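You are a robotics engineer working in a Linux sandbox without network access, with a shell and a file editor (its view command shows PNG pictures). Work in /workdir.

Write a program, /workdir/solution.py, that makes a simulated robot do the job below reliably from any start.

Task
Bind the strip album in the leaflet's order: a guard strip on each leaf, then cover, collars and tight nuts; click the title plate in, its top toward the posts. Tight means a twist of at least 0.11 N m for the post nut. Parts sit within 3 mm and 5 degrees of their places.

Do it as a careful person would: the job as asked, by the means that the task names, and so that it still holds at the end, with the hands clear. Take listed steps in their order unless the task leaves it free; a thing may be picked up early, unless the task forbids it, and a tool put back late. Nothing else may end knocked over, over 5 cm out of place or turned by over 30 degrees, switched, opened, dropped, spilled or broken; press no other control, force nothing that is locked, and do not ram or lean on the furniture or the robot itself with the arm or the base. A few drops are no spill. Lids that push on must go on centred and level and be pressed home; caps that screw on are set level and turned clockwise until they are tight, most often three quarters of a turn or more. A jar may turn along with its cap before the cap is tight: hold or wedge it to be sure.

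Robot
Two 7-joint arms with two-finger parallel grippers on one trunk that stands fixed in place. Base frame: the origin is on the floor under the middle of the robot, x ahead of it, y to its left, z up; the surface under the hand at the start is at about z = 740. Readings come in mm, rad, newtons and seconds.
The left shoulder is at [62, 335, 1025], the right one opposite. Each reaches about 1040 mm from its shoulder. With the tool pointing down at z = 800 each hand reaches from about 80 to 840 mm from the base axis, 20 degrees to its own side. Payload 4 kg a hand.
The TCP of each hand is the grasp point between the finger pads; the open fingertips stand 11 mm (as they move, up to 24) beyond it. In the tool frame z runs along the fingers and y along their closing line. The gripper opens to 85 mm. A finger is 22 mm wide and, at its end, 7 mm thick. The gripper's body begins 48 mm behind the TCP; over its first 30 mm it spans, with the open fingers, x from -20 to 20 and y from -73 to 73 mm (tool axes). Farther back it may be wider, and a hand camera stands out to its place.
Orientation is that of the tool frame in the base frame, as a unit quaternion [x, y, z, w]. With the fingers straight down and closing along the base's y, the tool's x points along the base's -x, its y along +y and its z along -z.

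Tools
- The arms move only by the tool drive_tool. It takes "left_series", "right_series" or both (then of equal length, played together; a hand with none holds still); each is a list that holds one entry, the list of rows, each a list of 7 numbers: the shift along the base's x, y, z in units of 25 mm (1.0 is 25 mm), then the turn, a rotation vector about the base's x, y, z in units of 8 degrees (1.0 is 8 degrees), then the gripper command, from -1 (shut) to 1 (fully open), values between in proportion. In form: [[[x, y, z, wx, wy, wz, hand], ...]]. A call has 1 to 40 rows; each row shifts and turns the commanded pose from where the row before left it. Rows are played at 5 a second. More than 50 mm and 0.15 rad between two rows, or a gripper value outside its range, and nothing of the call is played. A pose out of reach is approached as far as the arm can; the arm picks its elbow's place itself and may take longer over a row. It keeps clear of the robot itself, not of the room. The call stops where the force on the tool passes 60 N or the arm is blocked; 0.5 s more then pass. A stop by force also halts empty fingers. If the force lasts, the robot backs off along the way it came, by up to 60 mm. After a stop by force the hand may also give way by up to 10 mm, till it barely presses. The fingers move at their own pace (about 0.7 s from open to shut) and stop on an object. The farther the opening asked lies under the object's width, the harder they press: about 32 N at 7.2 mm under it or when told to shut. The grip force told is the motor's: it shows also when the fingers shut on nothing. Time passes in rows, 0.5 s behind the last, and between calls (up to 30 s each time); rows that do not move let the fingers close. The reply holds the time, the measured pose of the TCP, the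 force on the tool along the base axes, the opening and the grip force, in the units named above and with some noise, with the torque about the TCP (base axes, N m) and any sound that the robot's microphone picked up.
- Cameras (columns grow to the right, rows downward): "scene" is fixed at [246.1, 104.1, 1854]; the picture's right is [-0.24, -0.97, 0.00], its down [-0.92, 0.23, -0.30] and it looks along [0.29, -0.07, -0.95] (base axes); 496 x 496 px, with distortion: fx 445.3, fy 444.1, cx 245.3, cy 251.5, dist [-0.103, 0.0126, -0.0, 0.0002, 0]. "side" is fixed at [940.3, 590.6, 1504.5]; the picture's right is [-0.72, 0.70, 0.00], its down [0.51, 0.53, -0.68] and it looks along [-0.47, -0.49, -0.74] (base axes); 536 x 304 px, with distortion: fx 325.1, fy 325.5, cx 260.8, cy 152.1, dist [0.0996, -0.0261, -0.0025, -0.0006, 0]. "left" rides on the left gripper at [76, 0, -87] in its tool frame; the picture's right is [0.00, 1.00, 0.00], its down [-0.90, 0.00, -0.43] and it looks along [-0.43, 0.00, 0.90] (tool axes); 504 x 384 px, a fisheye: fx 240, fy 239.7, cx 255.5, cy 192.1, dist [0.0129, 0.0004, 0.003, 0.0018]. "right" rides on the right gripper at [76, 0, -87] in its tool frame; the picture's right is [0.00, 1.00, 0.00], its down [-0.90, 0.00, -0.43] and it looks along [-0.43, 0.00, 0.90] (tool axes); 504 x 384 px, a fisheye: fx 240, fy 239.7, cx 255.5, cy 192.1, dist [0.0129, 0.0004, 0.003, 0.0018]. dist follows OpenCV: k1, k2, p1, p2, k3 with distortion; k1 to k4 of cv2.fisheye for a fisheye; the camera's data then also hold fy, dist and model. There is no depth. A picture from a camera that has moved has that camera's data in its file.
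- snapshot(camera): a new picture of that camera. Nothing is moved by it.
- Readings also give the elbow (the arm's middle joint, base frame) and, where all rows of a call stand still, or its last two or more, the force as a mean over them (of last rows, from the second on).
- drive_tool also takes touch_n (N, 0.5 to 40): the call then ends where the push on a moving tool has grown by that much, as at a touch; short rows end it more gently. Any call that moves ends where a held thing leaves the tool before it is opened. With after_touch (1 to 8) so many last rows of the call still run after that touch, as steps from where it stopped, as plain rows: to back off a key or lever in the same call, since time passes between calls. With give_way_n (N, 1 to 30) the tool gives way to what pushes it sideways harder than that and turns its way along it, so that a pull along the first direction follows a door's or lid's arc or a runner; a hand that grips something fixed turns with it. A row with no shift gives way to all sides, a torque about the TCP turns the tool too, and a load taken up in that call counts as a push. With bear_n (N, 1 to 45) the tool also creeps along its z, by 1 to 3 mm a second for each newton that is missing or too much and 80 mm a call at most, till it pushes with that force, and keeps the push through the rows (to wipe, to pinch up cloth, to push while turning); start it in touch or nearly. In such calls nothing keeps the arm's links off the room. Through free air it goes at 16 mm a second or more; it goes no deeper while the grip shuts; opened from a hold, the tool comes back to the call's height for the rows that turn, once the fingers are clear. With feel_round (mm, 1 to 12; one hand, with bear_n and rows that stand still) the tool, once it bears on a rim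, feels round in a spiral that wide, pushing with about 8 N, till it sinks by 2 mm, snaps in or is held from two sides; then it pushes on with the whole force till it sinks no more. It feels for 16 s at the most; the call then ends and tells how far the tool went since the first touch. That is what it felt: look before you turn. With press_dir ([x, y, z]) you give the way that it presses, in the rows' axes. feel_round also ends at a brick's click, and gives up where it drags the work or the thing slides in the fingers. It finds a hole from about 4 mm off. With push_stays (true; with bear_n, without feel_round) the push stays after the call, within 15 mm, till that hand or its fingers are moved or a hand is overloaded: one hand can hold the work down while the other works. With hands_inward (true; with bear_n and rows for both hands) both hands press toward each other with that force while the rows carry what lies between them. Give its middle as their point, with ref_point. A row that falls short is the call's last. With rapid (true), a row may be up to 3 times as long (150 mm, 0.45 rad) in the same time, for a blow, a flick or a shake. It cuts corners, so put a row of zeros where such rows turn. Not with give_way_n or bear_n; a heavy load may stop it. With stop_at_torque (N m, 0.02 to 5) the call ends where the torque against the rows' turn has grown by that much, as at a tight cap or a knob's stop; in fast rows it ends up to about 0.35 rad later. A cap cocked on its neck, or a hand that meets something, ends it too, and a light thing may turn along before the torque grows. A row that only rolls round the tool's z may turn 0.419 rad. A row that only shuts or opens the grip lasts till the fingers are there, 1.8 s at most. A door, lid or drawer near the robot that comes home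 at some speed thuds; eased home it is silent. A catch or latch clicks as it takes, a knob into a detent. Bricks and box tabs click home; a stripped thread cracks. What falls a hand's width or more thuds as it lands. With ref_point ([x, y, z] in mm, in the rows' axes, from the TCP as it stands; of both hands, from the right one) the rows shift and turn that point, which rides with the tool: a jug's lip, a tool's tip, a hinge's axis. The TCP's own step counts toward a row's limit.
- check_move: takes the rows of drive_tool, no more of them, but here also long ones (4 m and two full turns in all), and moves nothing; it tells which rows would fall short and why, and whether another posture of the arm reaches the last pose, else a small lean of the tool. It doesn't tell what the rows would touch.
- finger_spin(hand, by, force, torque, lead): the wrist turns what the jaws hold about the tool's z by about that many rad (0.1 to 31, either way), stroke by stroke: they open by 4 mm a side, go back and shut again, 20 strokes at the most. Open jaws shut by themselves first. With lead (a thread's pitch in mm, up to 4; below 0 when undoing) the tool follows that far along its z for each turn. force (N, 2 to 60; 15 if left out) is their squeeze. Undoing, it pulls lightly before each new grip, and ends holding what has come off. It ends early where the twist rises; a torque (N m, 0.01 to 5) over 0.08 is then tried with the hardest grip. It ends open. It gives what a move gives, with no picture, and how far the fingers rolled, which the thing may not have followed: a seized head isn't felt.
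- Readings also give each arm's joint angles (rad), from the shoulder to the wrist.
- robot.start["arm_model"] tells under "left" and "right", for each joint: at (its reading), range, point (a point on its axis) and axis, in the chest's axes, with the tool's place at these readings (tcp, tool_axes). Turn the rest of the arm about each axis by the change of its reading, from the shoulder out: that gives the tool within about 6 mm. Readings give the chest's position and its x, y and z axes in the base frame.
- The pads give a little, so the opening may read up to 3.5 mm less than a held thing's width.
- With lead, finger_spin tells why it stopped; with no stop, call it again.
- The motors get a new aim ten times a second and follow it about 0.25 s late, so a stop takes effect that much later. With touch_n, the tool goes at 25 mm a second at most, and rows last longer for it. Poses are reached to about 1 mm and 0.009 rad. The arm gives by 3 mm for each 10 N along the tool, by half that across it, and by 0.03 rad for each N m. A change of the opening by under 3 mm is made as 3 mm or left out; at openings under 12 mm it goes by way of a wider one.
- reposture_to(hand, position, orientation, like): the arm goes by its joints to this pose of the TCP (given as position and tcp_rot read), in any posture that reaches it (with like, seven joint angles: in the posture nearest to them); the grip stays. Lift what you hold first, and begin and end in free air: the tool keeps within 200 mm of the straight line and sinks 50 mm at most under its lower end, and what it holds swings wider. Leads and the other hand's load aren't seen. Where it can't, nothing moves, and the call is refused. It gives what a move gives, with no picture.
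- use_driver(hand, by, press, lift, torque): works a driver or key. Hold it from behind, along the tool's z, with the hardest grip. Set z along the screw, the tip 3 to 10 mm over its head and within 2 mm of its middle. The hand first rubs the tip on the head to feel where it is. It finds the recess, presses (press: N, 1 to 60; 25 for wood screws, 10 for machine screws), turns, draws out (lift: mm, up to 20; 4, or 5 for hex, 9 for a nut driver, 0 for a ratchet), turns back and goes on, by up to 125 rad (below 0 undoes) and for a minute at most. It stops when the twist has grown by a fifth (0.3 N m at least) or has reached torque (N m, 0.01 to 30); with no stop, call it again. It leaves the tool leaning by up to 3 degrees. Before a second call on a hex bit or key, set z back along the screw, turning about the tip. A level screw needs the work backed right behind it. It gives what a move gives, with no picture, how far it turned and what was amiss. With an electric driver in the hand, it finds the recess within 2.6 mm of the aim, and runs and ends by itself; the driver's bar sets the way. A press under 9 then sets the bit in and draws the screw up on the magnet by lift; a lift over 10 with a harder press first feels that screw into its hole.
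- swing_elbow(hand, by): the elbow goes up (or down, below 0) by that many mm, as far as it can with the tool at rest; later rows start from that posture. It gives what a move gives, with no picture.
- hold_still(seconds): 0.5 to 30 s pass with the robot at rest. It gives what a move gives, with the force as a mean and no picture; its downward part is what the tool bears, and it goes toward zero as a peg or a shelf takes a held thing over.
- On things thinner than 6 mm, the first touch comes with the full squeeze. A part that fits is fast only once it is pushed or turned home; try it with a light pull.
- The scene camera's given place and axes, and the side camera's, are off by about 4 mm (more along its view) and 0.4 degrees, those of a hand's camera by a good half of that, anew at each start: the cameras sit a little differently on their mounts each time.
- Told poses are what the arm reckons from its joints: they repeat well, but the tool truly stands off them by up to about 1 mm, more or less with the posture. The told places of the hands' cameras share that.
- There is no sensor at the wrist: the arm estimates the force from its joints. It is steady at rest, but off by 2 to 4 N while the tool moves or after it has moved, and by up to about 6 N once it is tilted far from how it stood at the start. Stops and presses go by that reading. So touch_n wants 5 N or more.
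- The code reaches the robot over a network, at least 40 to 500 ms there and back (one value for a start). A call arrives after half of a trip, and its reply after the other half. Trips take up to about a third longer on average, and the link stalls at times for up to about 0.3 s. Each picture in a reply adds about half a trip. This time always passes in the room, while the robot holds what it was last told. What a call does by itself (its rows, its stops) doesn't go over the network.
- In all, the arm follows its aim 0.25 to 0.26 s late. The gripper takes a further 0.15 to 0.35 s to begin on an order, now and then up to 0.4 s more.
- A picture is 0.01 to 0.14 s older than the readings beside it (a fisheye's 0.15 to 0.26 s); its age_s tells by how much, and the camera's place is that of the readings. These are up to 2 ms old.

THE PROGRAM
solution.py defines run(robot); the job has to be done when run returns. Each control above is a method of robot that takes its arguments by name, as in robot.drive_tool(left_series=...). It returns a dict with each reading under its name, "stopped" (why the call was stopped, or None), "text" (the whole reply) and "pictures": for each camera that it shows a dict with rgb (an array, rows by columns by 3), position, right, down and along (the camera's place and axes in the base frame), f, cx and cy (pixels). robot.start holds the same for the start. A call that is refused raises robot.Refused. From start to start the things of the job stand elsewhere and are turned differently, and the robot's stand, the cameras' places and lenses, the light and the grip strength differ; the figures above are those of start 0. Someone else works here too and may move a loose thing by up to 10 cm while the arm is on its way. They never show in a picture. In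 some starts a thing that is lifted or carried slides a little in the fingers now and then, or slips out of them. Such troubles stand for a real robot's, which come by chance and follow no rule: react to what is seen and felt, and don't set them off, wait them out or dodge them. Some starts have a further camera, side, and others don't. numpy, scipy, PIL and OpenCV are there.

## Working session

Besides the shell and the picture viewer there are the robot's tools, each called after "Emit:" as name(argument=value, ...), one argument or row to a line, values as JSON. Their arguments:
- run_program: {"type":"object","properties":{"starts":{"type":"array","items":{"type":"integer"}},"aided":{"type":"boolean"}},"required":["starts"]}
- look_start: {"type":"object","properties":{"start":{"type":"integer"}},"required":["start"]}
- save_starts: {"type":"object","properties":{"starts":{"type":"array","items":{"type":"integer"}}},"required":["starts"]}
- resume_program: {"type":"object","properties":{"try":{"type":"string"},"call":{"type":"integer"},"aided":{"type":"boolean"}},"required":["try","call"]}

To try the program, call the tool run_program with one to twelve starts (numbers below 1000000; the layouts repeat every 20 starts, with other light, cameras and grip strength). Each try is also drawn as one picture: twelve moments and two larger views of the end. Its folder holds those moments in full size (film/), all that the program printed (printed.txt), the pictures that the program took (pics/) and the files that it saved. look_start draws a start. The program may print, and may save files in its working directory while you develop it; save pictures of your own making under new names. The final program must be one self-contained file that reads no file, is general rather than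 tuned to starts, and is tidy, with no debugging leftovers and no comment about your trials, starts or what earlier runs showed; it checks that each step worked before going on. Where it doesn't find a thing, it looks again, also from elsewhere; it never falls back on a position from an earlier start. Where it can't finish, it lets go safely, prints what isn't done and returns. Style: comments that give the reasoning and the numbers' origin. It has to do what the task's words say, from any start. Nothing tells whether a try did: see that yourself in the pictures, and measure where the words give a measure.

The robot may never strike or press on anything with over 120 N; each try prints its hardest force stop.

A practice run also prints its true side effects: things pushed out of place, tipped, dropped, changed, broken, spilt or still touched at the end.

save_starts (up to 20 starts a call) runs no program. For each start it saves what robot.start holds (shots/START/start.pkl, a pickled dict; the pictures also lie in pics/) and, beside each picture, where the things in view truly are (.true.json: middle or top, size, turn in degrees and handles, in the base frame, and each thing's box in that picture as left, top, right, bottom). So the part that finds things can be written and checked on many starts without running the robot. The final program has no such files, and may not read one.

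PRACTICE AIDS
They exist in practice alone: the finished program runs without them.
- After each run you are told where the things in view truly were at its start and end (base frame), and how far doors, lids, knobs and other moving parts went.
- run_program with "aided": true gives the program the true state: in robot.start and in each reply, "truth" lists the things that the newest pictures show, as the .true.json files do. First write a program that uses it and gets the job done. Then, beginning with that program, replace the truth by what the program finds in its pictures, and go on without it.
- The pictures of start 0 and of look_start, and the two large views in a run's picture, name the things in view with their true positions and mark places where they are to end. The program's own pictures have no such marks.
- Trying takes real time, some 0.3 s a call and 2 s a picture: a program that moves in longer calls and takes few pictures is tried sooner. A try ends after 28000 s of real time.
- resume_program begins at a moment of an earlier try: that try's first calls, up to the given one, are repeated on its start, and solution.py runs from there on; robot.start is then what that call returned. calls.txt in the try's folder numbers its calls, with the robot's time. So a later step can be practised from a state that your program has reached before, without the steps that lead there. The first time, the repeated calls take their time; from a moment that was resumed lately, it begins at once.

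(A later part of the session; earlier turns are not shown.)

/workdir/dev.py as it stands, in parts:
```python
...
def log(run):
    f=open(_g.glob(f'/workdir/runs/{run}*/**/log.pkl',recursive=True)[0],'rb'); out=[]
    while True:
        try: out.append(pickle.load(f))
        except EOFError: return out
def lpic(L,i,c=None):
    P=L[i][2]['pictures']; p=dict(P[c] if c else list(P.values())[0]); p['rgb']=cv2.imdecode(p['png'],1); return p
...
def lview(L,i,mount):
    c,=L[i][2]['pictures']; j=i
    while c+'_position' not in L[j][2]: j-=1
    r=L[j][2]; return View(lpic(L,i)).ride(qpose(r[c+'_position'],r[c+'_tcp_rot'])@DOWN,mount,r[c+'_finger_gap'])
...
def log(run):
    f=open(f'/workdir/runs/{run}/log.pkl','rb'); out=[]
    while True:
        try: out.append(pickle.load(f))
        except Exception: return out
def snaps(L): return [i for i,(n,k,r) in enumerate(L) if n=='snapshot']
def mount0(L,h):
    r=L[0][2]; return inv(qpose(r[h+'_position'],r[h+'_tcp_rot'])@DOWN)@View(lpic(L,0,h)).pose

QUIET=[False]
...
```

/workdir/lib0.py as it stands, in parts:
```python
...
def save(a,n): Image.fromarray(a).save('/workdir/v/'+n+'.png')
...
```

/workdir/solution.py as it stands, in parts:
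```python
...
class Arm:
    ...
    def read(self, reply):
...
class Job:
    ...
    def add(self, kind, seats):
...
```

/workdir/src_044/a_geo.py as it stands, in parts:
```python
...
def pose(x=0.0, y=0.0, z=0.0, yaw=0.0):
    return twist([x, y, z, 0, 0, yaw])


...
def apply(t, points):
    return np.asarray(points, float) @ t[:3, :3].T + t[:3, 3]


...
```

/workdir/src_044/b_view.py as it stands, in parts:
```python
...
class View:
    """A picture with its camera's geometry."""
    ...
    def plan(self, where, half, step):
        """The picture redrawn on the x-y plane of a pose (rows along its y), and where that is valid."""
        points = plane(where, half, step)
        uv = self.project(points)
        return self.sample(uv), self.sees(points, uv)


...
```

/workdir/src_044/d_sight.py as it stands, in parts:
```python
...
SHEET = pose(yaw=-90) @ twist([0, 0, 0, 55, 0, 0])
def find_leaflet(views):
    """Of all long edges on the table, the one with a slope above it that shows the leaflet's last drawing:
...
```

```bash
cd /workdir && sed -n 960,1400p solution.py
```

```text
        return [(kind, seat) for kind, seat in self.parts if kind.long][-1]

    def height(self):
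        kind, seat = self.top()
        return seat[2, 3] + kind.height

    def fittings(self):
        return [(self.pose @ seat, kind.size) for kind, seat in self.parts if not kind.long]

    def boxes(self):
        posts = [(self.pose @ pose(*post), (5, 5, POST_TOP)) for post in POSTS]
        return [(self.pose, (*BOARD.size[:2], self.height()))] + posts + self.fittings()

    def track(self, view, top=None, by_posts=True):
        """Finds the album by its top layer, or by a new top, which has to prove to lie flat at its height.
        As a layer has 0.7 mm of play, the posts and the board's foot then refine the pose. Tells whether
        the album was found."""
        def fixed_edges(eye):
            foot = board_outline(eye)
            return np.vstack([foot[(facing(foot, eye) > 0) | (kind is BOARD)], post_edges(eye, seat[2, 3] + kind.height + 2)])

        kind, seat = top or self.top()
        view.blockers += self.fittings()
        layer = measure(view, kind, self.pose @ seat, lies_flat=top is None)
        if layer.support < FOUND or tilt_of(layer.pose) > 1 or abs(layer.pose[2, 3] - TABLE - seat[2, 3]) > 2.5:
            return False
        # A strip looks the same end for end.
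        turned = kind is STRIP and abs(wrap(yaw_of(layer.pose) - yaw_of(self.pose))) > 90
        where = layer.pose @ (FLIP if turned else pose()) @ inv(seat)
        posts = fit([view], fixed_edges, where, [0.7, 0.7, 0.3, 0, 0, 0.5], (3, 2, 1.5))
        # A new layer, or one far from where it was, counts only with the posts in it, or as the cover that is on.
        needed = 0.62 if apart(where, self.pose) > 5 else 0.45 if top else 0.0
        if posts.support < needed and (top or kind is not COVER):
            return False
        self.pose = levelled(posts.pose if by_posts and posts.support > 0.45 else where, TABLE)
        return True


# ---------------------------------------------------------------- the table and the loose parts

# The fingers open by this much more than a part's width; the parts on a rack lie 30 mm apart.
OPEN = 10.0
# A grip: the hand's pose, the width between the pads, and the opening before they close.
Grip = namedtuple("Grip", "hand width gap")


def room_around(hand, gap, boxes):
    """The room between a hand and some boxes, up to 15 mm. The fingers, their links, the camera,
    the gripper's body and the wrist are taken as balls: x, y, z and radius."""
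    tip, y = reach(gap), gap / 2
    finger = [(x, y + 3.5, 4 - tip, 4) for x in (-7.5, 0, 7.5)] + [(x, y + 5, 18 - tip, 6) for x in (-6, 6)]
    finger = np.array(finger + [(0, y + 8, 32 - tip, 12), (0, y + 24, 52 - tip, 18), (0, 53, 66, 22)])
    balls = np.vstack([finger, finger * (1, -1, 1, 1), [(-80, 0, 95, 28), (0, 0, 100, 42), (0, 0, 160, 48), (0, 0, 230, 55)]])
    centres = apply(hand, balls[:, :3])
    return min([15.0] + [(outside(centres, *box) - balls[:, 3]).min() for box in boxes])


class Bench:
    """Knows where the loose parts lie and what stands in the way, and moves the arms among them."""

    def __init__(self, robot, wanted):
        self.robot, self.wanted = robot, Counter(wanted)
        self.arms = [Arm(robot, "right"), Arm(robot, "left")]
        self.leaflet = self.album = None
        self.lying, self.rails, self.bars, self.slots = [], [], [], []
        self.surveys, self.attempts = 0, []

    # -------- getting about

    def in_front(self, where):
        """A pose drawn back to 35 mm before the leaflet's foot, where a hand can turn with a leaf in it."""
        if self.leaflet is None:
            return where
        depth = max(0.0, apply(inv(self.leaflet), where[:3, 3])[0] + 35)
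        return pose(*-depth * self.leaflet[:3, 0]) @ where

    def _cross(self, arm, target):
        """Up, across and down."""
        start, end = (at_height(t, max(arm.safe_height(), t[2, 3])) for t in (arm.aim, target))
        near = apart(start, end) < 8 and abs(wrap(yaw_of(start) - yaw_of(end))) < 8
        way = [] if near else [start, self.in_front(start), self.in_front(end), end]
        arm.go(*way, target, step=30 if arm.load else 45)

    def park(self, arm):
        """Beside the trunk, out of the other arm's way and of the fixed camera's view."""
        place = pose(300, 520 * arm.side, 950, 180)
        if apart(arm.pose, place) > 10:
            self._cross(arm, place)
            arm.untwist_shoulder()

    def travel(self, arm, target, gap=None):
        for other in self.arms:
            if other is not arm:
                self.park(other)
        if gap is not None and gap != arm.order:
            if arm.aim[2, 3] < CLEAR - 5:
                arm.go(at_height(arm.aim, CLEAR))
            arm.order = gap
        self._cross(arm, target)
        if gap is not None and abs(arm.gap - gap) > 3:
            arm.jaws(gap)

    def nearest_arm(self, where):
        """The arm that is at work already, if it reaches there."""
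        above = levelled(where, CLEAR)
        return min(self.arms, key=lambda arm: apart(arm.pose, where) + 100 * max(0.0, -arm.margin(above)))

    def view_of(self, where, height=CLEAR):
        """A look from above a pose, along it, with the fingers out of the picture's middle."""
        arm, above = self.nearest_arm(where), levelled(where, height)
        turns = [t for t in (above, above @ FLIP) if arm.strain(t) < 150]
        self.travel(arm, min(turns, key=lambda t: abs(arm.winding(t) - arm.wrist)), gap=85)
        return arm.look()

    # -------- searching

    def known(self, kind):
        return [where for other, where in self.lying if other is kind]

    def forget(self, kind, where, within=20):
        self.lying = [(k, w) for k, w in self.lying if k is not kind or apart(w, where) > within]

    def leaflet_shade(self):
        """The leaflet and what it hides from the cameras. Its drawings show the very parts sought."""
        return self.leaflet @ pose(145), (300, 430)

    def survey(self):
        """Sweeps the table with both hands' cameras and notes where the parts still wanted lie.
        Gives the less likely places as well. Each survey looks from elsewhere than the one before."""
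        x, z, yaw, stops = ((500, 1000, -90, (40, 220, 400)), (470, 980, 90, (100, 280, 460)),
                            (600, 980, -90, (0, 170, 340)))[self.surveys % 3]
        self.surveys, views = self.surveys + 1, []
        for arm in self.arms:
            for y in stops:
                self.travel(arm, pose(x, y * arm.side, z, yaw * arm.side), gap=85)
                views.append(arm.look())
            self.park(arm)
        views.append(View(self.robot.snapshot(camera="scene")["pictures"]["scene"]))
        if self.leaflet is None:
            self.leaflet = find_leaflet(views)
        # The large kinds come first, so that their prints are not taken for strips or collars.
        taken = [self.leaflet_shade()] + (self.album.boxes() if self.album else [])
        middle, half = pose(570, 0, TABLE), (330, 510)
        leaves = [kind for kind in LEAVES if self.wanted[kind]]
        self.lying, doubtful = leaves and find_leaves(leaves, views, middle @ pose(z=RAIL), half, taken), []
        for kind in (BOARD, COVER, STRIP, PLATE, COLLAR, NUT):
            if self.wanted[kind]:
                finds = find(kind, views, middle @ pose(z=kind.base), half, self.wanted[kind] + 2,
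                             taken + [(where, other.size) for other, where in self.lying])
                for rank, (merit, where) in enumerate(finds):
                    (self.lying if merit > 0.5 and rank < self.wanted[kind] else doubtful).append((kind, where))
        # What is hard to reach is left till last, when there are emptied slots to set it down on.
        self.lying.sort(key=lambda part: all(arm.margin(levelled(part[1], TABLE + 30)) < 5 for arm in self.arms))
        return doubtful

    def note_racks(self):
        """The racks follow from the parts laid out on them: two rails under each, and a low
        cross bar under the outer side of a leaf that has no neighbour 86 mm further on."""
        self.slots = [where for kind, where in self.lying if kind.long]
        for kind, where in self.lying:
            for side in (1, -1) if kind.base else ():
                rail = where @ pose(side * (18 if kind in (COVER, PLATE) else 32))
                self.rails.append((levelled(rail, TABLE), (10, kind.width + 40, RAIL)))
                if kind in LEAVES and all(apart(where @ pose(0, side * 86), other) > 20 for _, other in self.lying):
                    self.bars.append(apply(where, (0, side * 27, 0)))

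    def look_around(self, kind, spot):
        """Places within 140 mm of a spot where a part may lie: on the table, on a rack or on the album."""
        arm, views = self.nearest_arm(spot), []
        above = pose(*spot[:2, 3], 940, arm.easy_yaw(spot))
        for offset in ((10, -70), (90, 0), (10, 70)):
            self.travel(arm, self.in_front(above @ pose(*offset)), gap=85)
            views.append(arm.look())
        taken = [(where, np.minimum(other.size, 30)) for other, where in self.lying if other is not kind]
        taken.append(self.leaflet_shade())
        areas = [(pose(*spot[:2, 3], TABLE + kind.base), (140, 140))]
        if self.album:
            taken += [] if kind.long else self.album.fittings()
            areas.append((self.album.pose @ pose(z=self.album.height()), (140, 140) if kind.long else (80, 35)))
        kinds = [other for other in LEAVES if other is kind or self.wanted[other]]
        leaves = [leaf for area in areas if kind in LEAVES for leaf in find_leaves(kinds, views, *area, taken)]
        finds = sorted((f for area in areas for f in find(kind, views, *area, 2, taken)), key=lambda f: -f[0])
        return [where for other, where in leaves if other is kind] or [where for merit, where in finds[:3] if merit > 0.4]

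    def guesses(self, kind):
        """Where a part may lie: where it was last seen, near there, anywhere on the table, or on the album."""
        for last_seen in self.known(kind)[:1]:
            yield last_seen
            yield from self.look_around(kind, last_seen)
        self.survey()
        yield from self.known(kind)
        if self.album:
            yield from self.look_around(kind, self.album.pose)
        doubtful = self.survey()
        yield from self.known(kind) + [where for other, where in doubtful if other is kind]

    def levels(self, kind, where):
        """The heights on which a part may rest at a place. One with holes may hang on the posts' shoulders."""
        beside = outside(where[:3, 3], self.album.pose, BOARD.size[:2]) if self.album else np.inf
        levels = [0, RAIL] if beside > 0 else []
        if beside < 20:
            levels += [self.album.height()] + ([] if kind in (PLATE, NUT) else [SHOULDER])
        return [TABLE + level for level in levels]

    # -------- picking up and setting down

    def obstacles(self):
        """Boxes of all that is known to stand on the table. The leaflet's has 10 mm to spare."""
        boxes = [(where, kind.size) for kind, where in self.lying] + self.rails
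        boxes.append((self.leaflet @ SHEET @ pose(0, 150, -15), (440, 310, 20)))
        return boxes + (self.album.boxes() if self.album else [])

    def hover(self, hand, gap, least):
        """The nearest pose, at least so far back from a grip, at which the hand is free."""
        boxes = [(box, size) for box, size in self.obstacles() if apart(box, hand) < 200]
        for back in itertools.count(least, 5):
            above = hand @ pose(z=back)
            if above[2, 3] >= CLEAR or room_around(above, gap, boxes) > 2:
                return above

    def fingertips(self, kind, where):
        """Where the middle between the fingertips goes in a part's frame, the width they hold, and their opening.
        They cannot catch a leaf's 2 mm hinge unless they reach below it; where they cannot, a leaf is taken by
        its body, with one fingertip on the hinge. A rack's cross bar juts 3 mm out from under its leaf; the
        hand goes to that side, and its inner finger pushes the leaf out over the bar."""
        if abs(where[2, 3] - TABLE - RAIL) < 2 and tilt_of(where) < 1 and not self.attempts:
            bars = [apply(inv(where), bar) for bar in self.bars if kind in LEAVES]
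            aside = sum(5.5 * np.sign(y) for x, y, _ in bars if abs(x) < 40 and 15 < abs(y) < 39)
            return (0, aside, kind.bite), kind.width, kind.width + OPEN + 2 * abs(aside)
        if kind in LEAVES and (self.attempts or where[2, 1] < 0.08):
            return (0, (BODY - kind.width) / 2, 0), BODY, BODY + OPEN
        return (0, 0, -2.5 if kind.long or self.attempts else kind.bite), kind.width, kind.width + OPEN

    def grips(self, kind, where, lean):
        """Grips across a part with a lean to any side, each with the bite that the table costs it.
        The fingers cope with a part that is rolled by 8 degrees against them, unless that lifts a hinge
        against a fingertip; the hand takes up the rest."""
        tips, width, gap = self.fingertips(kind, where)
        roll = np.degrees(np.arcsin(where[2, 1]))
        skew = np.clip(roll, -8, 8 if width == kind.width else 2)
        flat = levelled(where) @ twist([0, 0, 0, roll - skew, 0, 0]) @ pose(z=-abs(np.radians(skew)) * kind.width / 2)
        ways = np.radians(np.arange(0, 360, 45)) if lean else [0]
        for yaw, way in itertools.product(range(0, 360, 15 if kind.round else 180), ways):
            hand = flat @ pose(*tips, yaw) @ twist([0, 0, 0, lean * np.cos(way), lean * np.sin(way), 0])
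            # A leaning hand goes lower, to give its higher finger the full bite, till the open fingers meet the table.
            low_corner = hand[2, 3] - np.abs(hand[2, :2]) @ (11, gap / 2 + 7) + reach(width) - reach(gap)
            lift = max(-abs(flat[:3, 2] @ hand[:3, 1]) * width / 2, TABLE - 0.3 - low_corner)
            yield Grip(pose(z=lift) @ hand @ pose(z=reach(width)), width, gap), max(0.0, lift + min(0.0, tips[2]))

    def hidden(self, kind, where, camera):
        """The share of a part's outline that the album hides from a camera."""
        if self.album is None:
            return 0.0
        box, size = self.album.boxes()[0]
        return behind_box(apply(inv(box) @ where, kind.contour[:, POINT]), (inv(box) @ camera)[:3, 3], size, 0).mean()

    def plan_grip(self, kind, where, takers, goal):
        """The best arm and grip. It should leave 5 mm of room, let the camera see the part, spare the wrist
        here and at the goal, and differ from grips that failed. The hand leans, or takes a long part off
        its middle, only for reach or for room."""
        def oddness(shift, lean):
            return (12 + lean if lean else 0) + (7 + abs(shift) / 5 if shift else 0)

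        lowest = where[2, 3] - kind.dip(where) * (tilt_of(where) > 1)
        boxes = [(box, size) for box, size in self.obstacles() if apart(box, where) < 400
                 and (box[2, 3] + size[2] > lowest + 3) and (size != kind.size or apart(box, where) > 20)]
        shifts = (0, 20, -20, 40, -40, 58, -58) if kind.long else (0, 10, -10, 20, -20) if kind is PLATE else [0]
        options = []
        for shift, lean in sorted(itertools.product(shifts, (0, 3, 6, 9, 12, 16)), key=lambda way: oddness(*way)):
            if options and min(option[0] for option in options) < oddness(shift, lean):
                break
            for grip, lost_bite in self.grips(kind, where @ pose(shift), lean):
                hand = grip.hand
                arms = [arm for arm in self.arms if arm.margin(hand) > 1 and arm.strain(hand) < 155]
                if not arms:
                    continue
                repeats = sum(apart(old, hand) < 10 and abs(old[:3, 1] @ hand[:3, 1]) > 0.9 for old in self.attempts)
                room = room_around(hand, grip.gap, boxes)
                cost = oddness(shift, lean) + max(17 - 3 * room, 3 - room / 5) + 5 * lost_bite + 9 * repeats
                cost += 60 * self.hidden(kind, where, hand @ pose(z=40) @ arms[0].mount)
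                for arm in arms:
                    strain = max(arm.strain(hand), 0 if kind.round else arm.strain(goal @ inv(where) @ hand))
                    ease = (strain / 60) ** 2 - 0.005 * arm.side * where[1, 3] + (0 if arm in takers else 12)
                    there = apart(arm.pose, hand) < 45 and arm.pose[:3, 1] @ hand[:3, 1] > 0.99
                    options.append((cost + ease - there, arm, grip))
        if not options:
            raise OutOfReach
        return min(options, key=lambda option: option[0])[1:]

    def title_lead(self, arm, plate):
        """How surely the title's top is toward the plate's y. It reads best from low down, with the
        camera above it: that gives a lead of 0.2 to 0.3. Further views bring other reflections."""
        near_album = apart(plate, self.album.pose) < 220
        tips = TABLE + (POST_TOP + 8 if near_album else RAIL + PLATE.height + 4)
        above = min((plate, plate @ FLIP), key=lambda t: abs(arm.winding(t) - arm.wrist))
        lead = 0.0
        for offset in ((50, 0), (25, 0), (40, 20), (40, -20)):
            arm.go(levelled(above @ pose(*offset), tips + reach(arm.gap)))
            view = arm.look()
            lead += uprightness(view, match(view, PLATE, [plate], [2, 1, 0.3, 0, 0, 1]).pose)
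            if abs(lead) > 0.17:
                break
        return lead

    def is_another(self, view, kind, where):
        """Whether a fit is on a part's like: on a leaf of another colour that is known to lie there, or
        on what sits on a post with a collar. A nut there may be screwed on, and would lift the album."""
        placed = [(other, self.album.pose @ seat) for other, seat in self.album.parts] if self.album else []
        if kind.round:
            on_post = on_level(view, kind, where, TABLE + (61 if kind is NUT else 51))
            return any(other is COLLAR and apart(place, on_post) < 8 for other, place in placed)
        if kind not in LEAVES:
            return False
        rivals = [other for other, place in self.lying + placed[-2:] if other in LEAVES and apart(place, where) < 25]
        hue = tint(view, where)[1]
        return min([kind] + rivals, key=lambda leaf: abs(wrap(hue - HUES[leaf]))) is not kind

    def approach(self, kind, guess, takers, goal):
        """Brings a hand above a part, looking from aside and then from close above. The two looks agree
        only on the right level and if the part lies still. Gives the plan for the grip and the part's
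        pose, or None if the part is not there."""
        def look_from(place, near):
            self.travel(arm, place, gap)
            view = arm.look()
            found = measure(view, kind, near, self.levels(kind, near))
            if kind.long and (found.support < FOUND or self.is_another(view, kind, found.pose)):
                found = measure_leaning(view, kind, near, self.levels(kind, near))
            self.forget(kind, near)
            # Glare may wipe out a third of a nut's outline.
            if found.support < (0.57 if kind is NUT else FOUND) or self.is_another(view, kind, found.pose):
                return view, None
            self.forget(kind, found.pose)
            self.lying.insert(0, (kind, found.pose))
            return view, found.pose

        for _ in range(3):
            arm, (hand, _, gap) = self.plan_grip(kind, guess, takers, goal)
            aside, first = look_from(self.in_front(at_height(hand @ pose(35), max(CLEAR, hand[2, 3] + 50))), guess)
            if first is None:
                return None
            arm, (hand, _, gap) = self.plan_grip(kind, first, takers, goal)
            above, guess = look_from(self.hover(hand, gap, 40 - min(0, kind.bite)), first)
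            if guess is None:
                return None
            if not kind.long:
                pairs = [(on_level(aside, kind, first, z), on_level(above, kind, guess, z)) for z in self.levels(kind, guess)]
                first, guess = min(pairs, key=lambda pair: apart(*pair) + 0.5 * (pair[0][2, 3] != TABLE + kind.base))
            if apart(first, guess) < 2 and (kind is STRIP or kind.round or first[:3, 0] @ guess[:3, 0] > 0.99):
                if kind is PLATE and self.title_lead(arm, guess) < 0:
                    guess = guess @ FLIP
                return (*self.plan_grip(kind, guess, takers, goal), guess)
        return None

    def pick(self, kind, takers, goal):
        """Finds a part, grips it and gives the arm. After two grips that failed, the part is drawn clear instead."""
        for guess in self.guesses(kind):
            with suppress(OutOfReach):
                plan = self.approach(kind, guess, takers, goal)
                if plan:
                    break
            self.forget(kind, guess)
            wheel = self.on_rim(kind, guess) if kind.round else None
            if wheel is not None:
                self.topple(kind, wheel)
                raise Trouble(f"the {kind.name} had to be laid flat first")
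        else:
            raise Trouble(f"no {kind.name} is to be seen within reach")
        arm, (hand, width, gap), where = plan
        if len(self.attempts) % 3 == 2:
            self.drag_clear(arm, hand, kind, where)
            raise Trouble(f"the {kind.name} had to be drawn clear first")
        self.attempts.append(hand)
        self.travel(arm, self.hover(hand, gap, kind.height - kind.bite + 12), gap)
        # Fingers that land on something still hold the part if they cover about half of its side.
        if arm.feel(hand) > 1.5:
            if apply(inv(where) @ arm.pose, -reach(width) * UP)[2] > 0.55 * kind.height:
                raise Trouble(f"something is in the way of the {kind.name}")
            arm.ease()
        self.forget(kind, where)
        arm.grip(kind, where, width)
        self.attempts = []
        return arm

    def on_rim(self, kind, guess):
        """Looks from straight above whether a round part has fallen on its rim, and then gives its pose.
        Its overlap is 0.7 to 0.9 then; the album's own fittings may reach that too."""
        arm, levels = self.nearest_arm(guess), self.levels(kind, guess)
        self.travel(arm, self.in_front(pose(*guess[:2, 3], CLEAR, arm.easy_yaw(guess)) @ pose(70)), gap=85)
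        view = arm.look()
        wheel = measure_on_rim(view, kind, guess, levels)
        on_album = on_level(view, kind, wheel.pose, TABLE + SHOULDER)[:3, 3]
        fitting = any(outside(on_album, box, size[:2]) < 1 for box, size in self.album.fittings())
        return None if fitting or wheel.support < max(0.6, measure(view, kind, guess, levels).support) else wheel.pose

    def topple(self, kind, wheel):
        """Lays a part flat that stands on its rim. Bearing on its top with 4 N, the shut fingertips slide it
        toward the roomier side. Then they push it over from behind, rising as they go so that it cannot slide."""
        def merit(hand):
            return min(room_around(hand, 0, self.obstacles()), 3) - apart(hand, wheel) / 10 - (arm.strain(hand) / 140) ** 6

        def tips(x, z, yaw):
            return foot @ pose(x, 0, z + reach(0), yaw)

        self.forget(kind, wheel)
        arm, levels = self.nearest_arm(wheel), self.levels(kind, wheel)
        feet = np.array([at_height(t, min(levels)) for t in (wheel, wheel @ FLIP)])
        lack = sum(self.crowding(kind, feet @ pose(x)).mean(1) for x in (20, 40))
        foot = feet[np.argmin(lack + 0.01 * self.overhang(feet @ pose(40)))]
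        self.lying.insert(0, (kind, foot @ pose(35)))
        x, z, yaw = max(itertools.product((0, 5, 9), [kind.width], range(0, 360, 90)), key=lambda way: merit(tips(*way)))
        self.travel(arm, tips(x, z + np.ptp(levels) + 5, yaw), gap=0)
        z += arm.feel(tips(x, z - 8, yaw), force=6, step=1.5) - 8
        arm.push(tips(x, z - 3, yaw), tips(x + 28, z - 3, yaw), tips(x + 28, z + 4, yaw), tips(6, z + 4, yaw), step=3)
        arm.feel(tips(6, z - 10, yaw), force=6)
        arm.push(tips(28, z, yaw))

    def drag_clear(self, arm, hand, kind, where):
        """Draws a part that cannot be gripped toward free room, the shut fingertips bearing on its face with 8 N.
        They feel for it anew in each third of the way, as it may slide off what it leans on."""
        self.forget(kind, where)
        flat = levelled(where, min(self.levels(kind, where)))
        ways = [pose(*length * (flat @ pose(yaw=yaw))[:3, 0]) for length in (14, 21, 28) for yaw in range(0, 360, 30)]
        paths = np.array([[way @ flat, way @ way @ flat, way @ way @ way @ flat] for way in ways])
        lack = (self.crowding(kind, paths.reshape(-1, 4, 4)) ** 4).mean(1).reshape(-1, 3) ** 0.5
        repeats = np.array([sum(apart(old, end) < 22 for old in self.attempts[2::3]) for end in paths[:, 2]])
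        best = np.argmin(lack @ (1, 1, 2) + 0.3 * repeats + 0.02 * self.overhang(paths[:, 2]))
        self.attempts.append(paths[best, 2])
        self.lying.insert(0, (kind, paths[best, 1]))
        press = where @ pose(0, 0, kind.height + reach(0), yaw_of(inv(where) @ hand))
        self.travel(arm, press @ pose(z=12), gap=0)
        for _ in range(3):
            arm.feel(at_height(arm.aim, TABLE + reach(0) - 5), force=6, step=2)
            arm.push(pose(z=-7) @ arm.aim, pose(z=-7) @ ways[best] @ arm.aim)
            arm.push(pose(z=2) @ arm.pose)

    def fetch(self, kind, takers, goal):
        """Gets a part squarely into the hand of one of the takers. What can only be had askew, or by
        the other arm, is first set down at a better place."""
        def suits(spot):
            return apart(spot, arm.pose @ arm.held) > 30 and any(taker.margin(levelled(spot, CLEAR)) > 45 for taker in takers)
```

```bash
cd /workdir && sed -n 1400,1900p solution.py
```

```text
        for _ in range(3):
            arm = self.pick(kind, takers, goal)
            leeway = 25 if kind.long and arm.margin(levelled(goal @ inv(arm.held), CLEAR)) > 0 else 7
            if kind is NUT and shows_hole(arm.look(), arm.pose @ arm.held):
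                self.turn_over(arm)
            elif arm in takers and tilt_of(arm.held) < 2 and abs(arm.held[0, 3]) < leeway:
                return arm
            else:
                self.set_down(arm, suits)
        raise Trouble(f"the {kind.name} cannot be gripped squarely")

    def turn_over(self, arm):
        """Rights a nut that fell on its dome. The table lets the hand pitch from -28 to 62 degrees, so this
        takes two quarter turns; between them the nut stands on its rim, fenced in by the open fingers.
        The hand pitches toward its shoulder over the middle of the table, which keeps the elbow up and in front."""
        def hand(spot, pitch, height=11.0):
            return spot @ twist([0, 0, height, 0, pitch, 0]) @ pose(z=reach(NUT.width) - 2)

        def stances(spot):
            turned = [pose(*spot[:3, 3], arm.easy_yaw(spot) + yaw * arm.side) for yaw in (0, -25, 25, -45)]
            return [t for t in turned if abs(t[1, 3]) < 300 and all(
                arm.margin(end) > 20 and room_around(end, 26, boxes) > 8 for end in (hand(t, -28), hand(t, 62)))]

        boxes, pitches = self.obstacles(), np.linspace(-28, 62, 13)
        spot = stances(self.set_down(arm, stances))[0]
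        self.travel(arm, hand(spot, 0, 25))
        for _ in range(2):
            arm.go(hand(spot, 30), hand(spot, 0), hand(spot, -28), hand(spot, -28, 7))
            arm.jaws(NUT.width - 8)
            try:
                arm.push(*(hand(spot, pitch, 13) for pitch in pitches), hand(spot, 62), step=40)
            finally:
                arm.jaws(26)
        arm.go(hand(spot, 62, 30), hand(spot, 0, 30))

    def stretch(self):
        """The corners of the area in which the racks stand; beyond it may be the table's edge."""
        stands = np.array([box[:2, 3] for box, _ in self.rails])
        return stands.min(0), stands.max(0)

    def overhang(self, poses):
        places = poses[..., :2, 3]
        return np.linalg.norm(places - np.clip(places, *self.stretch()), axis=-1)

    def crowding(self, kind, spots):
        """For a part at each of some spots, and for each point of it: what share is lacking of the room
        that the fingers need around it, and beside tall things their links too."""
        face = plane(pose(), (kind.length / 2, kind.width / 2), min(kind.width / 2, 14.4)).reshape(-1, 3)
        points = face @ spots[:, :3, :3].transpose(0, 2, 1) + spots[:, None, :3, 3]
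        points[..., 2] = TABLE + RAIL - 1
        lack = np.zeros(points.shape[:2])
        for box, size in self.obstacles():
            rise = box[2, 3] + size[2] - spots[:, 2, 3:]
            room = np.where(rise > 30, 65, 24 if kind.long else 30)
            lack = np.maximum(lack, (rise > 3) * (room - outside(points, box, size)) / room)
        return lack

    def free_spot(self, arm, suits):
        """The hand's pose for the nearest suitable place with room for its load: a rack's emptied slot for
        what belongs on one, else the table."""
        kind, now = arm.load, arm.pose @ arm.held
        places = itertools.product(*(np.arange(low, high, 8) for low, high in zip(*self.stretch())))
        spots = np.array([pose(x, y, TABLE, yaw_of(now)) for x, y in places] + (self.slots if kind.long else []))
        cost = (np.hypot(*(spots - now)[:, :2, 3].T) + 900 * self.crowding(kind, spots).max(1)
                + 30 * np.abs(spots[:, 2, 3] - TABLE - kind.base))
        for spot in spots[np.argsort(cost)]:
            for hand in sorted((spot @ inv(arm.held), spot @ FLIP @ inv(arm.held)), key=lambda t: -t[:3, 1] @ arm.pose[:3, 1]):
                if arm.margin(hand) > 5 and arm.strain(hand) < 155 and suits(spot):
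                    return hand
        raise Trouble(f"there is no place for the {kind.name}")

    def set_down(self, arm, suits=lambda spot: True):
        """Puts the load on a free spot, and gives that spot."""
        hand = self.free_spot(arm, suits)
        self.travel(arm, at_height(hand, arm.safe_height()))
        self.lower(arm, hand)
        return hand @ arm.held

    def lower(self, arm, hand):
        arm.feel(hand, force=6, step=3)
        self.release(arm)

    def release(self, arm):
        """Lets go, and notes the place for the next search."""
        kind, arm.load = arm.load, None
        self.lying.insert(0, (kind, arm.pose @ arm.held))
        arm.jaws(arm.width + OPEN)

    def recover(self):
        """Empties the hands after a failed step. What is still held is set down, and then the answer is
        yes; what is not will be sought below where the hand last had it."""
        for arm in self.arms:
            kind = arm.load
            if kind and -5 < arm.gap - arm.width < 4:
                self.set_down(arm)
                return True
            if kind:
                self.release(arm)
                lost = self.lying[0][1]
                self.lying[0] = kind, levelled(lost, min(self.levels(kind, lost), key=lambda z: abs(z - TABLE - kind.base)))
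        return False


# ---------------------------------------------------------------- the job

def steps():
    """The leaflet's steps, each a kind of part with the seats that it may take on the board.
    A strip lies on the 2 mm hinge of its leaf and fills it up to the leaf's 6 mm."""
    for layer, leaf in enumerate(LEAVES):
        yield leaf, [pose(0, 0, 8 + 6 * layer)]
        yield STRIP, [pose(0, 20, 10 + 6 * layer)]
    yield COVER, [pose(0, 0, 44)]
    yield PLATE, [pose(0, -9, 47)]
    for kind, z in ((COLLAR, 51), (COLLAR, 51), (NUT, 58.7), (NUT, 58.7)):
        yield kind, [pose(*post, z) for post in POSTS]


# A stroke of the wrist stays 37 degrees short of its stops. The posts have a pitch of 0.8 mm, and
# a nut runs 4.8 mm down its thread before it bears on the collar: RUN is that in strokes.
STROKE = 276.0
LEAD = 0.8 * STROKE / 360
RUN = 4.8 / LEAD


def persist(times, action, *arguments):
    """Repeats an action till it works; the last trouble is passed on."""
    for _ in range(times - 1):
        try:
            return action(*arguments)
        except Trouble as trouble:
            print(f"Once more: {trouble}.")
    return action(*arguments)


class Job:
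    """Puts the album together, step by step. seat is where the part of the present step was last put;
    if that is a nut, strokes tells how far it has been turned since."""

    def __init__(self, robot):
        self.todo, self.album, self.seat, self.strokes = list(steps()), None, None, 0
        self.bench = Bench(robot, [BOARD] + [kind for kind, _ in self.todo])

    def run(self):
        self.prepare()
        while self.todo:
            kind, seats = self.todo[0]
            taken = [seat for other, seat in self.album.parts if other is kind and kind.round]
            persist(12, self.add, kind, [seat for seat in seats if all(apart(seat, t) > 1 for t in taken)])
            self.todo.pop(0)
            if kind is PLATE:
                # The racks are empty now, so no collar or nut is hidden under a leaf any more.
                persist(3, self.bench.survey)

    # -------- the board

    def prepare(self):
        bench = self.bench
        persist(4, self.find_board)
        bench.note_racks()
        for arm in sorted(bench.arms, key=lambda arm: apart(arm.pose, self.album.pose)):
            persist(4, self.calibrate, arm)
        for _ in range(3):
            if self.workable(self.album.pose, 4):
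                break
            self.draw_board_near()

    def find_board(self):
        """From afar the board and the cover look alike; close up, the posts and the recess tell them apart."""
        bench = self.bench
        doubtful = [where for kind, where in bench.survey() if kind is COVER]
        for slab in sorted(bench.known(BOARD) + bench.known(COVER), key=lambda where: abs(where[1, 3])) + doubtful:
            view = bench.view_of(slab, TABLE + 125)
            board, cover = (measure(view, kind, at_height(slab, TABLE + kind.base)) for kind in (BOARD, COVER))
            if board.support > max(FOUND, cover.support):
                bench.lying = [(COVER if k is BOARD else k, where) for k, where in bench.lying if where is not slab]
                self.album = bench.album = Album(levelled(board.pose, TABLE))
                bench.wanted[BOARD] = 0
                return
        raise Trouble("the back board is not to be seen")

    def calibrate(self, arm):
        """A camera sits up to 6 mm off its told place, and a hole allows 1.3. Views of the board from
        all sides give both the camera's mount and the board's pose: first by the outline alone, which
        cannot be mistaken from far off, then with the posts."""
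        album, views = self.album, []
        for above in sorted((album.pose @ pose(0, 0, 125, yaw) for yaw in range(0, 360, 90)), key=arm.winding):
            if arm.strain(above) < 150:
                self.bench.travel(arm, above, gap=85)
                views.append(arm.look())
        guess = levelled(measure(views[-1], BOARD, album.pose).pose, TABLE)
        rough = fit(views, board_outline, guess, [5, 5, 0.3, 0, 0, 5], (16, 12, 8, 5), [4, 4, 3, 0, 0, 0.3])
        for view in views:
            view.pose = view.pose @ rough.fix
        fine = max((fit(views, board_edges, where, [5, 5, 0.3, 0, 0, 5], (6, 5, 4, 3, 2, 1.5), [2, 2, 3, 0.3, 0.3, 0.3])
                    for where in (rough.pose, rough.pose @ FLIP)), key=lambda found: found.support)
        if fine.support < 0.5:
            album.pose = levelled((self.bench.look_around(BOARD, album.pose) + [album.pose])[0], TABLE)
            raise Trouble(f"the {arm.name} camera does not show the board clearly")
        arm.mount, album.pose = arm.mount @ rough.fix @ fine.fix, levelled(fine.pose, TABLE)

    def workable(self, board, spare):
        """Whether both arms reach over the board's middle, and at least one over each post."""
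        def margins(x, y):
            return [arm.margin(levelled(board @ pose(x, y), CLEAR)) for arm in self.bench.arms]

        return min(margins(0, 0) + margins(0, 20) + [max(margins(*post)) for post in POSTS]) > spare

    def draw_board_near(self):
        """Shifts the board by as little as it takes to have it within reach. Meanwhile it is a loose part."""
        bench = self.bench
        bench.album = None
        bench.lying.insert(0, (BOARD, self.album.pose))
        try:
            arm = bench.pick(BOARD, bench.arms, self.album.pose)
            bench.set_down(arm, lambda spot: self.workable(spot, 7))
        except Trouble as trouble:
            print(f"Shifting the board: {trouble}.")
            bench.recover()
        self.album.pose = levelled((bench.known(BOARD) + [self.album.pose])[0], TABLE)
        bench.forget(BOARD, self.album.pose)
        bench.album = self.album
        self.find_album()

    def find_album(self):
        """Looks for the album with an empty hand, where it was and then around there."""
        def guesses():
            yield last_seen
            for layer in self.bench.look_around(kind, last_seen):
                layer = min((layer, layer @ FLIP), key=lambda t: abs(wrap(yaw_of(t) - yaw_of(last_seen))))
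                yield levelled(layer @ inv(seat), TABLE)

        (kind, seat), last_seen = self.album.top(), self.album.pose
        for self.album.pose in guesses():
            if self.album.track(self.bench.view_of(self.album.pose, TABLE + 125)):
                return
        self.album.pose = last_seen
        raise Trouble("the album is not to be seen")

    # -------- one step

    def add(self, kind, seats):
        bench = self.bench
        # A part that left the fingers early may be in place all the same. A plate is always laid anew.
        if bench.recover() or self.seat is None or kind is PLATE or not self.in_place(kind):
            self.seat = None
            self.put_on(self.bring(kind, seats))
            if not self.in_place(kind):
                raise Trouble(f"the {kind.name} is not in its place")
        if kind is PLATE:
            self.click()
        bench.forget(kind, self.album.pose @ self.seat)
        if kind is NUT:
            self.tighten()
        bench.wanted[kind] -= 1
        self.album.parts.append((kind, self.seat))
        self.seat, bench.attempts = None, []

    def hand_at(self, arm, seat, height):
        """The hand's pose that has its load over a seat, at a height above the table."""
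        return at_height(self.album.pose @ seat, TABLE + height) @ inv(arm.held)

    def bring(self, kind, seats):
        """Fetches a part, chooses its seat, and measures it and the album in one picture. Gives the arm."""
        def margin(arm, seat):
            return arm.margin(levelled(album.pose @ seat, CLEAR))

        def drawback(side):
            out_of_bounds = max(0.0, -arm.margin(side)) + apart(side, bench.in_front(side))
            return np.linalg.norm(side[:3, 3] - arm.shoulder) + 4 * bench.overhang(side) + 50 * out_of_bounds

        bench, album = self.bench, self.album
        takers = [arm for arm in bench.arms if any(margin(arm, seat) > 0 for seat in seats)]
        arm = bench.fetch(kind, takers, album.pose @ seats[0])
        seat = max(seats, key=lambda seat: margin(arm, seat))
        if kind.round:
            # Closing along the spine keeps the fingers off the title plate.
            seat = min((seat @ pose(yaw=yaw) for yaw in (90, -90)), key=lambda s: arm.strain(album.pose @ s))
        # The load waits over the table beside its seat, so that the camera sees the posts past it.
        above = self.hand_at(arm, seat, POST_TOP + 12)
        if kind.long:
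            sides = [pose(*(y - seat[1, 3]) * album.pose[:3, 1]) @ above for y in (-85, 105)]
            bench.travel(arm, min(sides, key=drawback))
        else:
            bench.travel(arm, above @ pose(30))
        if not album.track(arm.look_at_load(), by_posts=kind is not PLATE):
            bench.set_down(arm)
            self.find_album()
            raise Trouble("the album was not where it had been")
        self.seat, self.strokes = seat, 0
        return arm

    def put_on(self, arm):
        kind, seat = arm.load, self.seat
        if kind is NUT:
            seat = seat @ pose(yaw=STROKE / 2 - arm.winding(self.album.pose @ seat))
        hand_at = partial(self.hand_at, arm, seat)
        entry = self.album.height() if kind is PLATE else POST_TOP
        arm.go(hand_at(POST_TOP + 12), hand_at(entry + 5), step=20)
        view = arm.look_at_load()
        if kind is PLATE:
            self.album.track(view, by_posts=False)
        arm.go(hand_at(entry + 2.5))
        if kind is PLATE:
            self.lay_in(arm, hand_at(seat[2, 3]))
        elif kind is NUT:
            self.start_nut(arm)
        else:
            self.enter(arm, hand_at)
            self.slide_down(arm, hand_at(seat[2, 3]))
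        self.bench.release(arm)

    def enter(self, arm, hand_at):
        """Lowers a part over the posts' tips, where a hole has 1.3 mm of play. A part caught at one end
        swings between the pads before the wrist feels anything, so the entry is checked by eye."""
        arm.push(hand_at(60), step=2)
        for radius in (1.2, 1.8, None):
            arm.look_at_load()
            part = arm.pose @ arm.held
            if part[2, 3] + 50 * abs(part[2, 0]) < TABLE + 63:
                return
            if radius is None or tilt_of(part) > 3:
                raise Trouble(f"the {arm.load.name} caught on a post")
            arm.push(hand_at(POST_TOP + 1))
            arm.wriggle(POST_TOP + 1 - 60, radius)

    def slide_down(self, arm, home):
        """Works a part past the shoulder below the posts' threads, where the play is 0.7 mm. The
        fingertips stay 1.5 mm above the stack; a part that they reach under slides down the rest."""
        end = max(home[2, 3], TABLE + self.album.height() + 1.5 + reach(arm.gap))
        for radius in (0.8, 1.1, 1.4, 1.7, 2.0):
            arm.wriggle(5, radius)
            if arm.feel(at_height(arm.aim, end), step=3) < 2.2:
                return
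            arm.ease()
        raise Trouble(f"the {arm.load.name} sticks on the posts")

    def lay_in(self, arm, home):
        """The plate sinks into its recess till the catches stop it, and the hand then stays up to 2.4 mm
        above home; on the rim it stays 3.9 mm or more."""
        for radius in (0.8, 1.3, 1.8, None):
            if arm.feel(pose(z=-9) @ home, force=6, step=1) < 9 + 3.2:
                return
            if radius:
                arm.wriggle(5, radius)
                arm.ease()
        raise Trouble("the title plate stays on the rim of its recess")

    def start_nut(self, arm):
        """Sets a nut on its post and gives it one stroke about its own axis, under a push of 4 N."""
        arm.feel(pose(z=-14) @ arm.aim, force=6, step=1)
        arm.wriggle(3, 0.7)
        nut = arm.aim @ arm.held
        arm.push(*(nut @ pose(yaw=-yaw) @ inv(arm.held) for yaw in np.linspace(0, STROKE, 13)[1:]))
        arm.push(pose(z=2.4) @ arm.aim)
        self.strokes = 1

    def in_place(self, kind):
        """Whether one of three looks shows a part on its seat, or a nut not yet run down on its post."""
        allowed = 10 if kind is NUT and self.strokes < RUN else 3
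        views = (self.bench.view_of(self.album.pose @ self.seat @ pose(0, y)) for y in (0, -50, 50))
        return any(self.lies_flat(view, kind) if kind.long else self.rise(view, kind) < allowed for view in views)

    def lies_flat(self, view, kind):
        """Leaves that follow each other are 100 degrees of hue apart, so the hue tells the new one from the one below."""
        if kind in LEAVES and abs(wrap(tint(view, self.album.pose @ self.seat)[1] - HUES[kind])) > 50:
            return False
        return self.album.track(view, (kind, self.seat))

    def rise(self, view, kind):
        """How far a small part stands above its seat. That shows as parallax against the album, since its
        post or its recess keeps it from moving sideways."""
        view.blockers = [(self.album.pose @ self.seat, np.add(kind.size, (0, 0, 5)))]
        if not self.album.track(view, by_posts=kind is not PLATE):
            self.find_album()
            return np.inf
        view.blockers, home = [], self.album.pose @ self.seat
        found = match(view, kind, (home @ pose(z=z) for z in (0, 3, 6)), [0.3, 0.3, 4, 0, 0, 0 if kind.round else 1])
        return found.pose[2, 3] - home[2, 3] if found.support > 0.5 and apart(found.pose, home) < 2.5 else np.inf

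    def click(self):
        """Presses the plate with shut fingertips. Its catches take at 22 N; the arm yields 1 mm for each 1.2 N.
        A plate that bears nearly twice that force at its full depth is in, even if the click went unheard."""
        plate = self.album.pose @ self.seat
        top = plate @ pose(z=PLATE.height + reach(0))
        arm = self.bench.nearest_arm(top)
        if self.bench.title_lead(arm, plate) < -0.17:
            raise Trouble("the title is upside down")
        top, arm.heard = max((top, top @ FLIP), key=lambda t: t[:3, 1] @ arm.pose[:3, 1]), ""
        for force in (30, 40):
            self.bench.travel(arm, pose(z=7) @ top, gap=0)
            proud = arm.feel(pose(z=-force) @ top, force=force, step=1.3) - force
            if "snap" in arm.heard or "click" in arm.heard:
                return
        if abs(proud) > 1.5:
            raise Trouble("the title plate did not click")

    def tighten(self):
        """A nut is tight when it has had its whole run and then stands up to a quarter stroke with the hardest
        grip. Either the pads slip on it, at 0.13 N m or more, or the album turns along, at about 0.2 N m."""
        for _ in range(20):
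            before = yaw_of(self.album.pose)
            sunk, down = self.screw(), self.in_place(NUT)
            if sunk > 2.6 or wrap(before - yaw_of(self.album.pose)) > 8:
                if not down:
                    raise Trouble("the nut is not down on its collar")
                return
        raise Trouble("the nut does not get tight")

    def screw(self):
        """Turns a nut in strokes of the wrist to a quarter stroke past its run, or by one more quarter. The first
        strokes are light and let it centre itself in the hand. Tells how far the pads sank in the last quarter."""
        def hand():
            return home @ pose(z=max(0.0, RUN - self.strokes) * LEAD)

        nut = self.album.pose @ self.seat
        arm = self.bench.nearest_arm(nut)
        home = pose(*apply(nut, (1.5 + reach(NUT.width)) * UP), arm.easy_yaw(nut) + STROKE / 2)
        self.bench.travel(arm, hand() @ pose(z=15), gap=30)
        if arm.feel(hand()) > 3:
            raise Trouble("the fingers do not pass the nut")
        while self.strokes < RUN - 2:
            self.light_stroke(arm, hand())
        while True:
            sunk = self.hard_stroke(arm, hand())
            if self.strokes > RUN + 0.25:
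                return sunk

    def light_stroke(self, arm, hand):
        arm.go(hand)
        arm.jaws(NUT.width - 3.5)
        arm.push(hand @ pose(z=-3), hand @ pose(0, 0, -3, -STROKE), hand @ pose(0, 0, -LEAD, -STROKE))
        arm.jaws(30)
        self.strokes += 1

    def hard_stroke(self, arm, hand):
        """Turns a nut with the hardest grip while bearing on it with 10 N, which holds the album against the
        table. Pads that slip round the nut slip down it too: the hand then sinks 3 to 4 mm in a quarter
        of the stroke, against 0.15 with the thread, and has to grip anew."""
        arm.go(hand)
        arm.jaws(0)
        if abs(arm.gap - NUT.width) > 4:
            arm.jaws(30)
            raise Trouble("the fingers did not close on the nut")
        arm.push(hand @ pose(z=-7))
        for quarter in range(1, 5):
            level = arm.pose[2, 3]
            arm.push(hand @ pose(0, 0, -7, -STROKE * quarter / 4))
            self.strokes, sunk = self.strokes + 0.25, level - arm.pose[2, 3]
            if sunk > 1.5 or self.strokes > RUN + 0.25:
                break
        arm.ease()
        arm.jaws(30)
        return sunk

    def leave(self):
        """Sets down what is still held, if need be right below the hand, and takes the hands away."""
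        def clear(arm):
            if arm.load:
                self.bench.lower(arm, at_height(arm.aim, TABLE + reach(arm.gap)))
            self.bench.park(arm)

        for action in (self.bench.recover, *(partial(clear, arm) for arm in self.bench.arms)):
            try:
                persist(3, action)
            except Trouble as trouble:
                print(f"While clearing away: {trouble}.")


def run(robot):
    job = Job(robot)
    try:
        job.run()
        print("The album is bound, the title plate is clicked in and both nuts are tight.")
    except (Trouble, robot.Refused, ValueError, cv2.error) as trouble:
        print(f"Stopped: {trouble}. Not done: {', '.join(kind.name for kind, _ in job.todo)}.")
    job.leave()
```

```bash
cd /workdir && ls *.md *.txt 2>/dev/null; ls v | head -50; python - <<'E'
import ast,re
s=open('solution.py').read()
t=ast.parse(s)
names=set()
for n in ast.walk(t):
    if isinstance(n,(ast.FunctionDef,ast.ClassDef)): names.add(n.name)
    if isinstance(n,(ast.Import,ast.ImportFrom)):
        for a in n.names: names.add(a.asname or a.name)
for n in t.body:
    if isinstance(n,ast.Assign):
        for x in ast.walk(n):
            if isinstance(x,ast.Name) and isinstance(x.ctx,ast.Store): names.add(x.id)
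print([n for n in names if len(re.findall(r'\b'+n+r'\b',s))<2])
attrs=set(re.findall(r'self\.(\w+)',s))
print([a for a in attrs if len(re.findall(r'\.'+a+r'\b',s))<2])
print(re.findall(r'note\(|fmt\(|DEV|\bR\.|open\(|truth',s))
print(max(len(l) for l in s.splitlines()))
E
cat dev.py | head -60
```

```text
all.txt
a.png
b.png
c.png
hleft.png
hright.png
m0.png
m12.png
m18.png
m6.png
s.png
[]
['put_on', 'free_spot', 'start_nut', 'click', 'rise', 'topple', 'bring', 'tighten', 'lay_in', 'calibrate', 'find_board', '_path', 'draw_board_near', 'fingertips', 'light_stroke', 'lies_flat', 'grips', 'prepare', 'hard_stroke', 'screw', 'on_rim', 'drag_clear', 'hidden', 'guesses', 'turn_over', 'enter', 'slide_down', 'approach']
[]
132
import sys; sys.path.insert(0,'/workdir')
from lib0 import *
import glob as _g
for _f in sorted(_g.glob('/workdir/src/[a-y]_*.py')): exec(compile(open(_f).read(),_f,'exec'))
def qpose(p,q):
    t=np.eye(4); t[:3,:3]=Rotation.from_quat(q).as_matrix(); t[:3,3]=p; return t
def mount_of(s,h):
    d=load(s); return inv(qpose(d[h+'_position'],d[h+'_tcp_rot']))@View(d['pictures'][h]).told
def draw(v,items,k=2,mask=True):
    im=v.rgb.astype(np.uint8).copy()
    if mask: im[cv2.morphologyEx(v.clear,cv2.MORPH_GRADIENT,np.ones((2,2)))>0]=(255,0,255)
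    im=up(im,k).copy()
    for model,T in items:
        e=model(apply(inv(T),v.pose[:3,3])); P=apply(T,e[:,:3]); ok=v.sees(P)
        for u in v.project(P[ok]): cv2.circle(im,tuple(((u*k+(k-1)/2)*16).astype(int).tolist()),12,(0,255,255),-1,cv2.LINE_AA,4)
    return im
def fmt(T): return '[%.2f %.2f %.2f yaw %.2f tilt %.2f]'%(*T[:3,3],yaw_of(T),tilt_of(T))
def log(run):
    f=open(_g.glob(f'/workdir/runs/{run}*/**/log.pkl',recursive=True)[0],'rb'); out=[]
    while True:
        try: out.append(pickle.load(f))
        except EOFError: return out
def lpic(L,i,c=None):
    P=L[i][2]['pictures']; p=dict(P[c] if c else list(P.values())[0]); p['rgb']=cv2.imdecode(p['png'],1); return p
np.set_printoptions(suppress=True,linewidth=200)
def lview(L,i,mount):
    c,=L[i][2]['pictures']; j=i
    while c+'_position' not in L[j][2]: j-=1
    r=L[j][2]; return View(lpic(L,i)).ride(qpose(r[c+'_position'],r[c+'_tcp_rot'])@DOWN,mount,r[c+'_finger_gap'])
def crop(v,P,h=40,k=5,im=None):
    u=v.project(np.array(P,float)).round().astype(int); a=np.pad(v.rgb.astype(np.uint8),((h,h),(h,h),(0,0)))
    return up(a[u[1]:u[1]+2*h,u[0]:u[0]+2*h],k)
def dcrop(v,items,P,h=40,k=5):
    u=v.project(np.array(P,float)).round().astype(int).clip(0,[503,383])*k; a=np.pad(draw(v,items,k),((h*k,h*k),(h*k,h*k),(0,0)))
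    return a[u[1]:u[1]+2*h*k,u[0]:u[0]+2*h*k]
def log(run):
    f=open(f'/workdir/runs/{run}/log.pkl','rb'); out=[]
    while True:
        try: out.append(pickle.load(f))
        except Exception: return out
def snaps(L): return [i for i,(n,k,r) in enumerate(L) if n=='snapshot']
def mount0(L,h):
    r=L[0][2]; return inv(qpose(r[h+'_position'],r[h+'_tcp_rot'])@DOWN)@View(lpic(L,0,h)).pose

QUIET=[False]
def note(*a):
    if not QUIET[0]: print(*a)
def six(T): return '['+' '.join('%.1f'%x for x in untwist(T))+']'
import re
def mounts(run):
    return {l.split()[3]:np.array(eval(l.split(None,4)[4])) for l in open(f'/workdir/runs/{run}/dev.txt') if l.split()[2]=='mount'}
def lines(run): 
    out=[];kind=''
    for l in open(f'/workdir/runs/{run}/dev.txt'):
        w=l.split()
        if w[2]=='==': kind=' '.join(w[3:-1])
        out.append((int(w[0]),kind,w[2],l))
    return out
def nums(s): return [float(x) for x in re.findall(r'-?\d+\.?\d*',s)]
def rview(L,i,M):
```

```bash
cd /workdir && cat > t_leaf.py <<'E'
from dev import *
import glob
ims=[]
for run in ('040_start225','040_start228'):
    L=log(run); M={h:mount0(L,h) for h in ('left','right')}
    S=snaps(L)[:7]
    vs=[]
    for i in S:
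        c,=L[i][2]['pictures']
        vs.append(View(lpic(L,i)) if c=='scene' else lview(L,i,M[c]))
    QUIET[0]=True
    lf=find_leaflet(vs)
    best=min(vs[:6],key=lambda v:np.linalg.norm(v.pose[:3,3]-apply(lf@SHEET,(0,150,250))))
    im,ok=best.plan(lf@SHEET@pose(0,150),(220,160),0.45)
    ims.append(im[::-1].astype(np.uint8))
from PIL import Image
Image.fromarray(np.vstack(ims)).save('v/a.png')
E
python t_leaf.py
```

```text
(no output)
```

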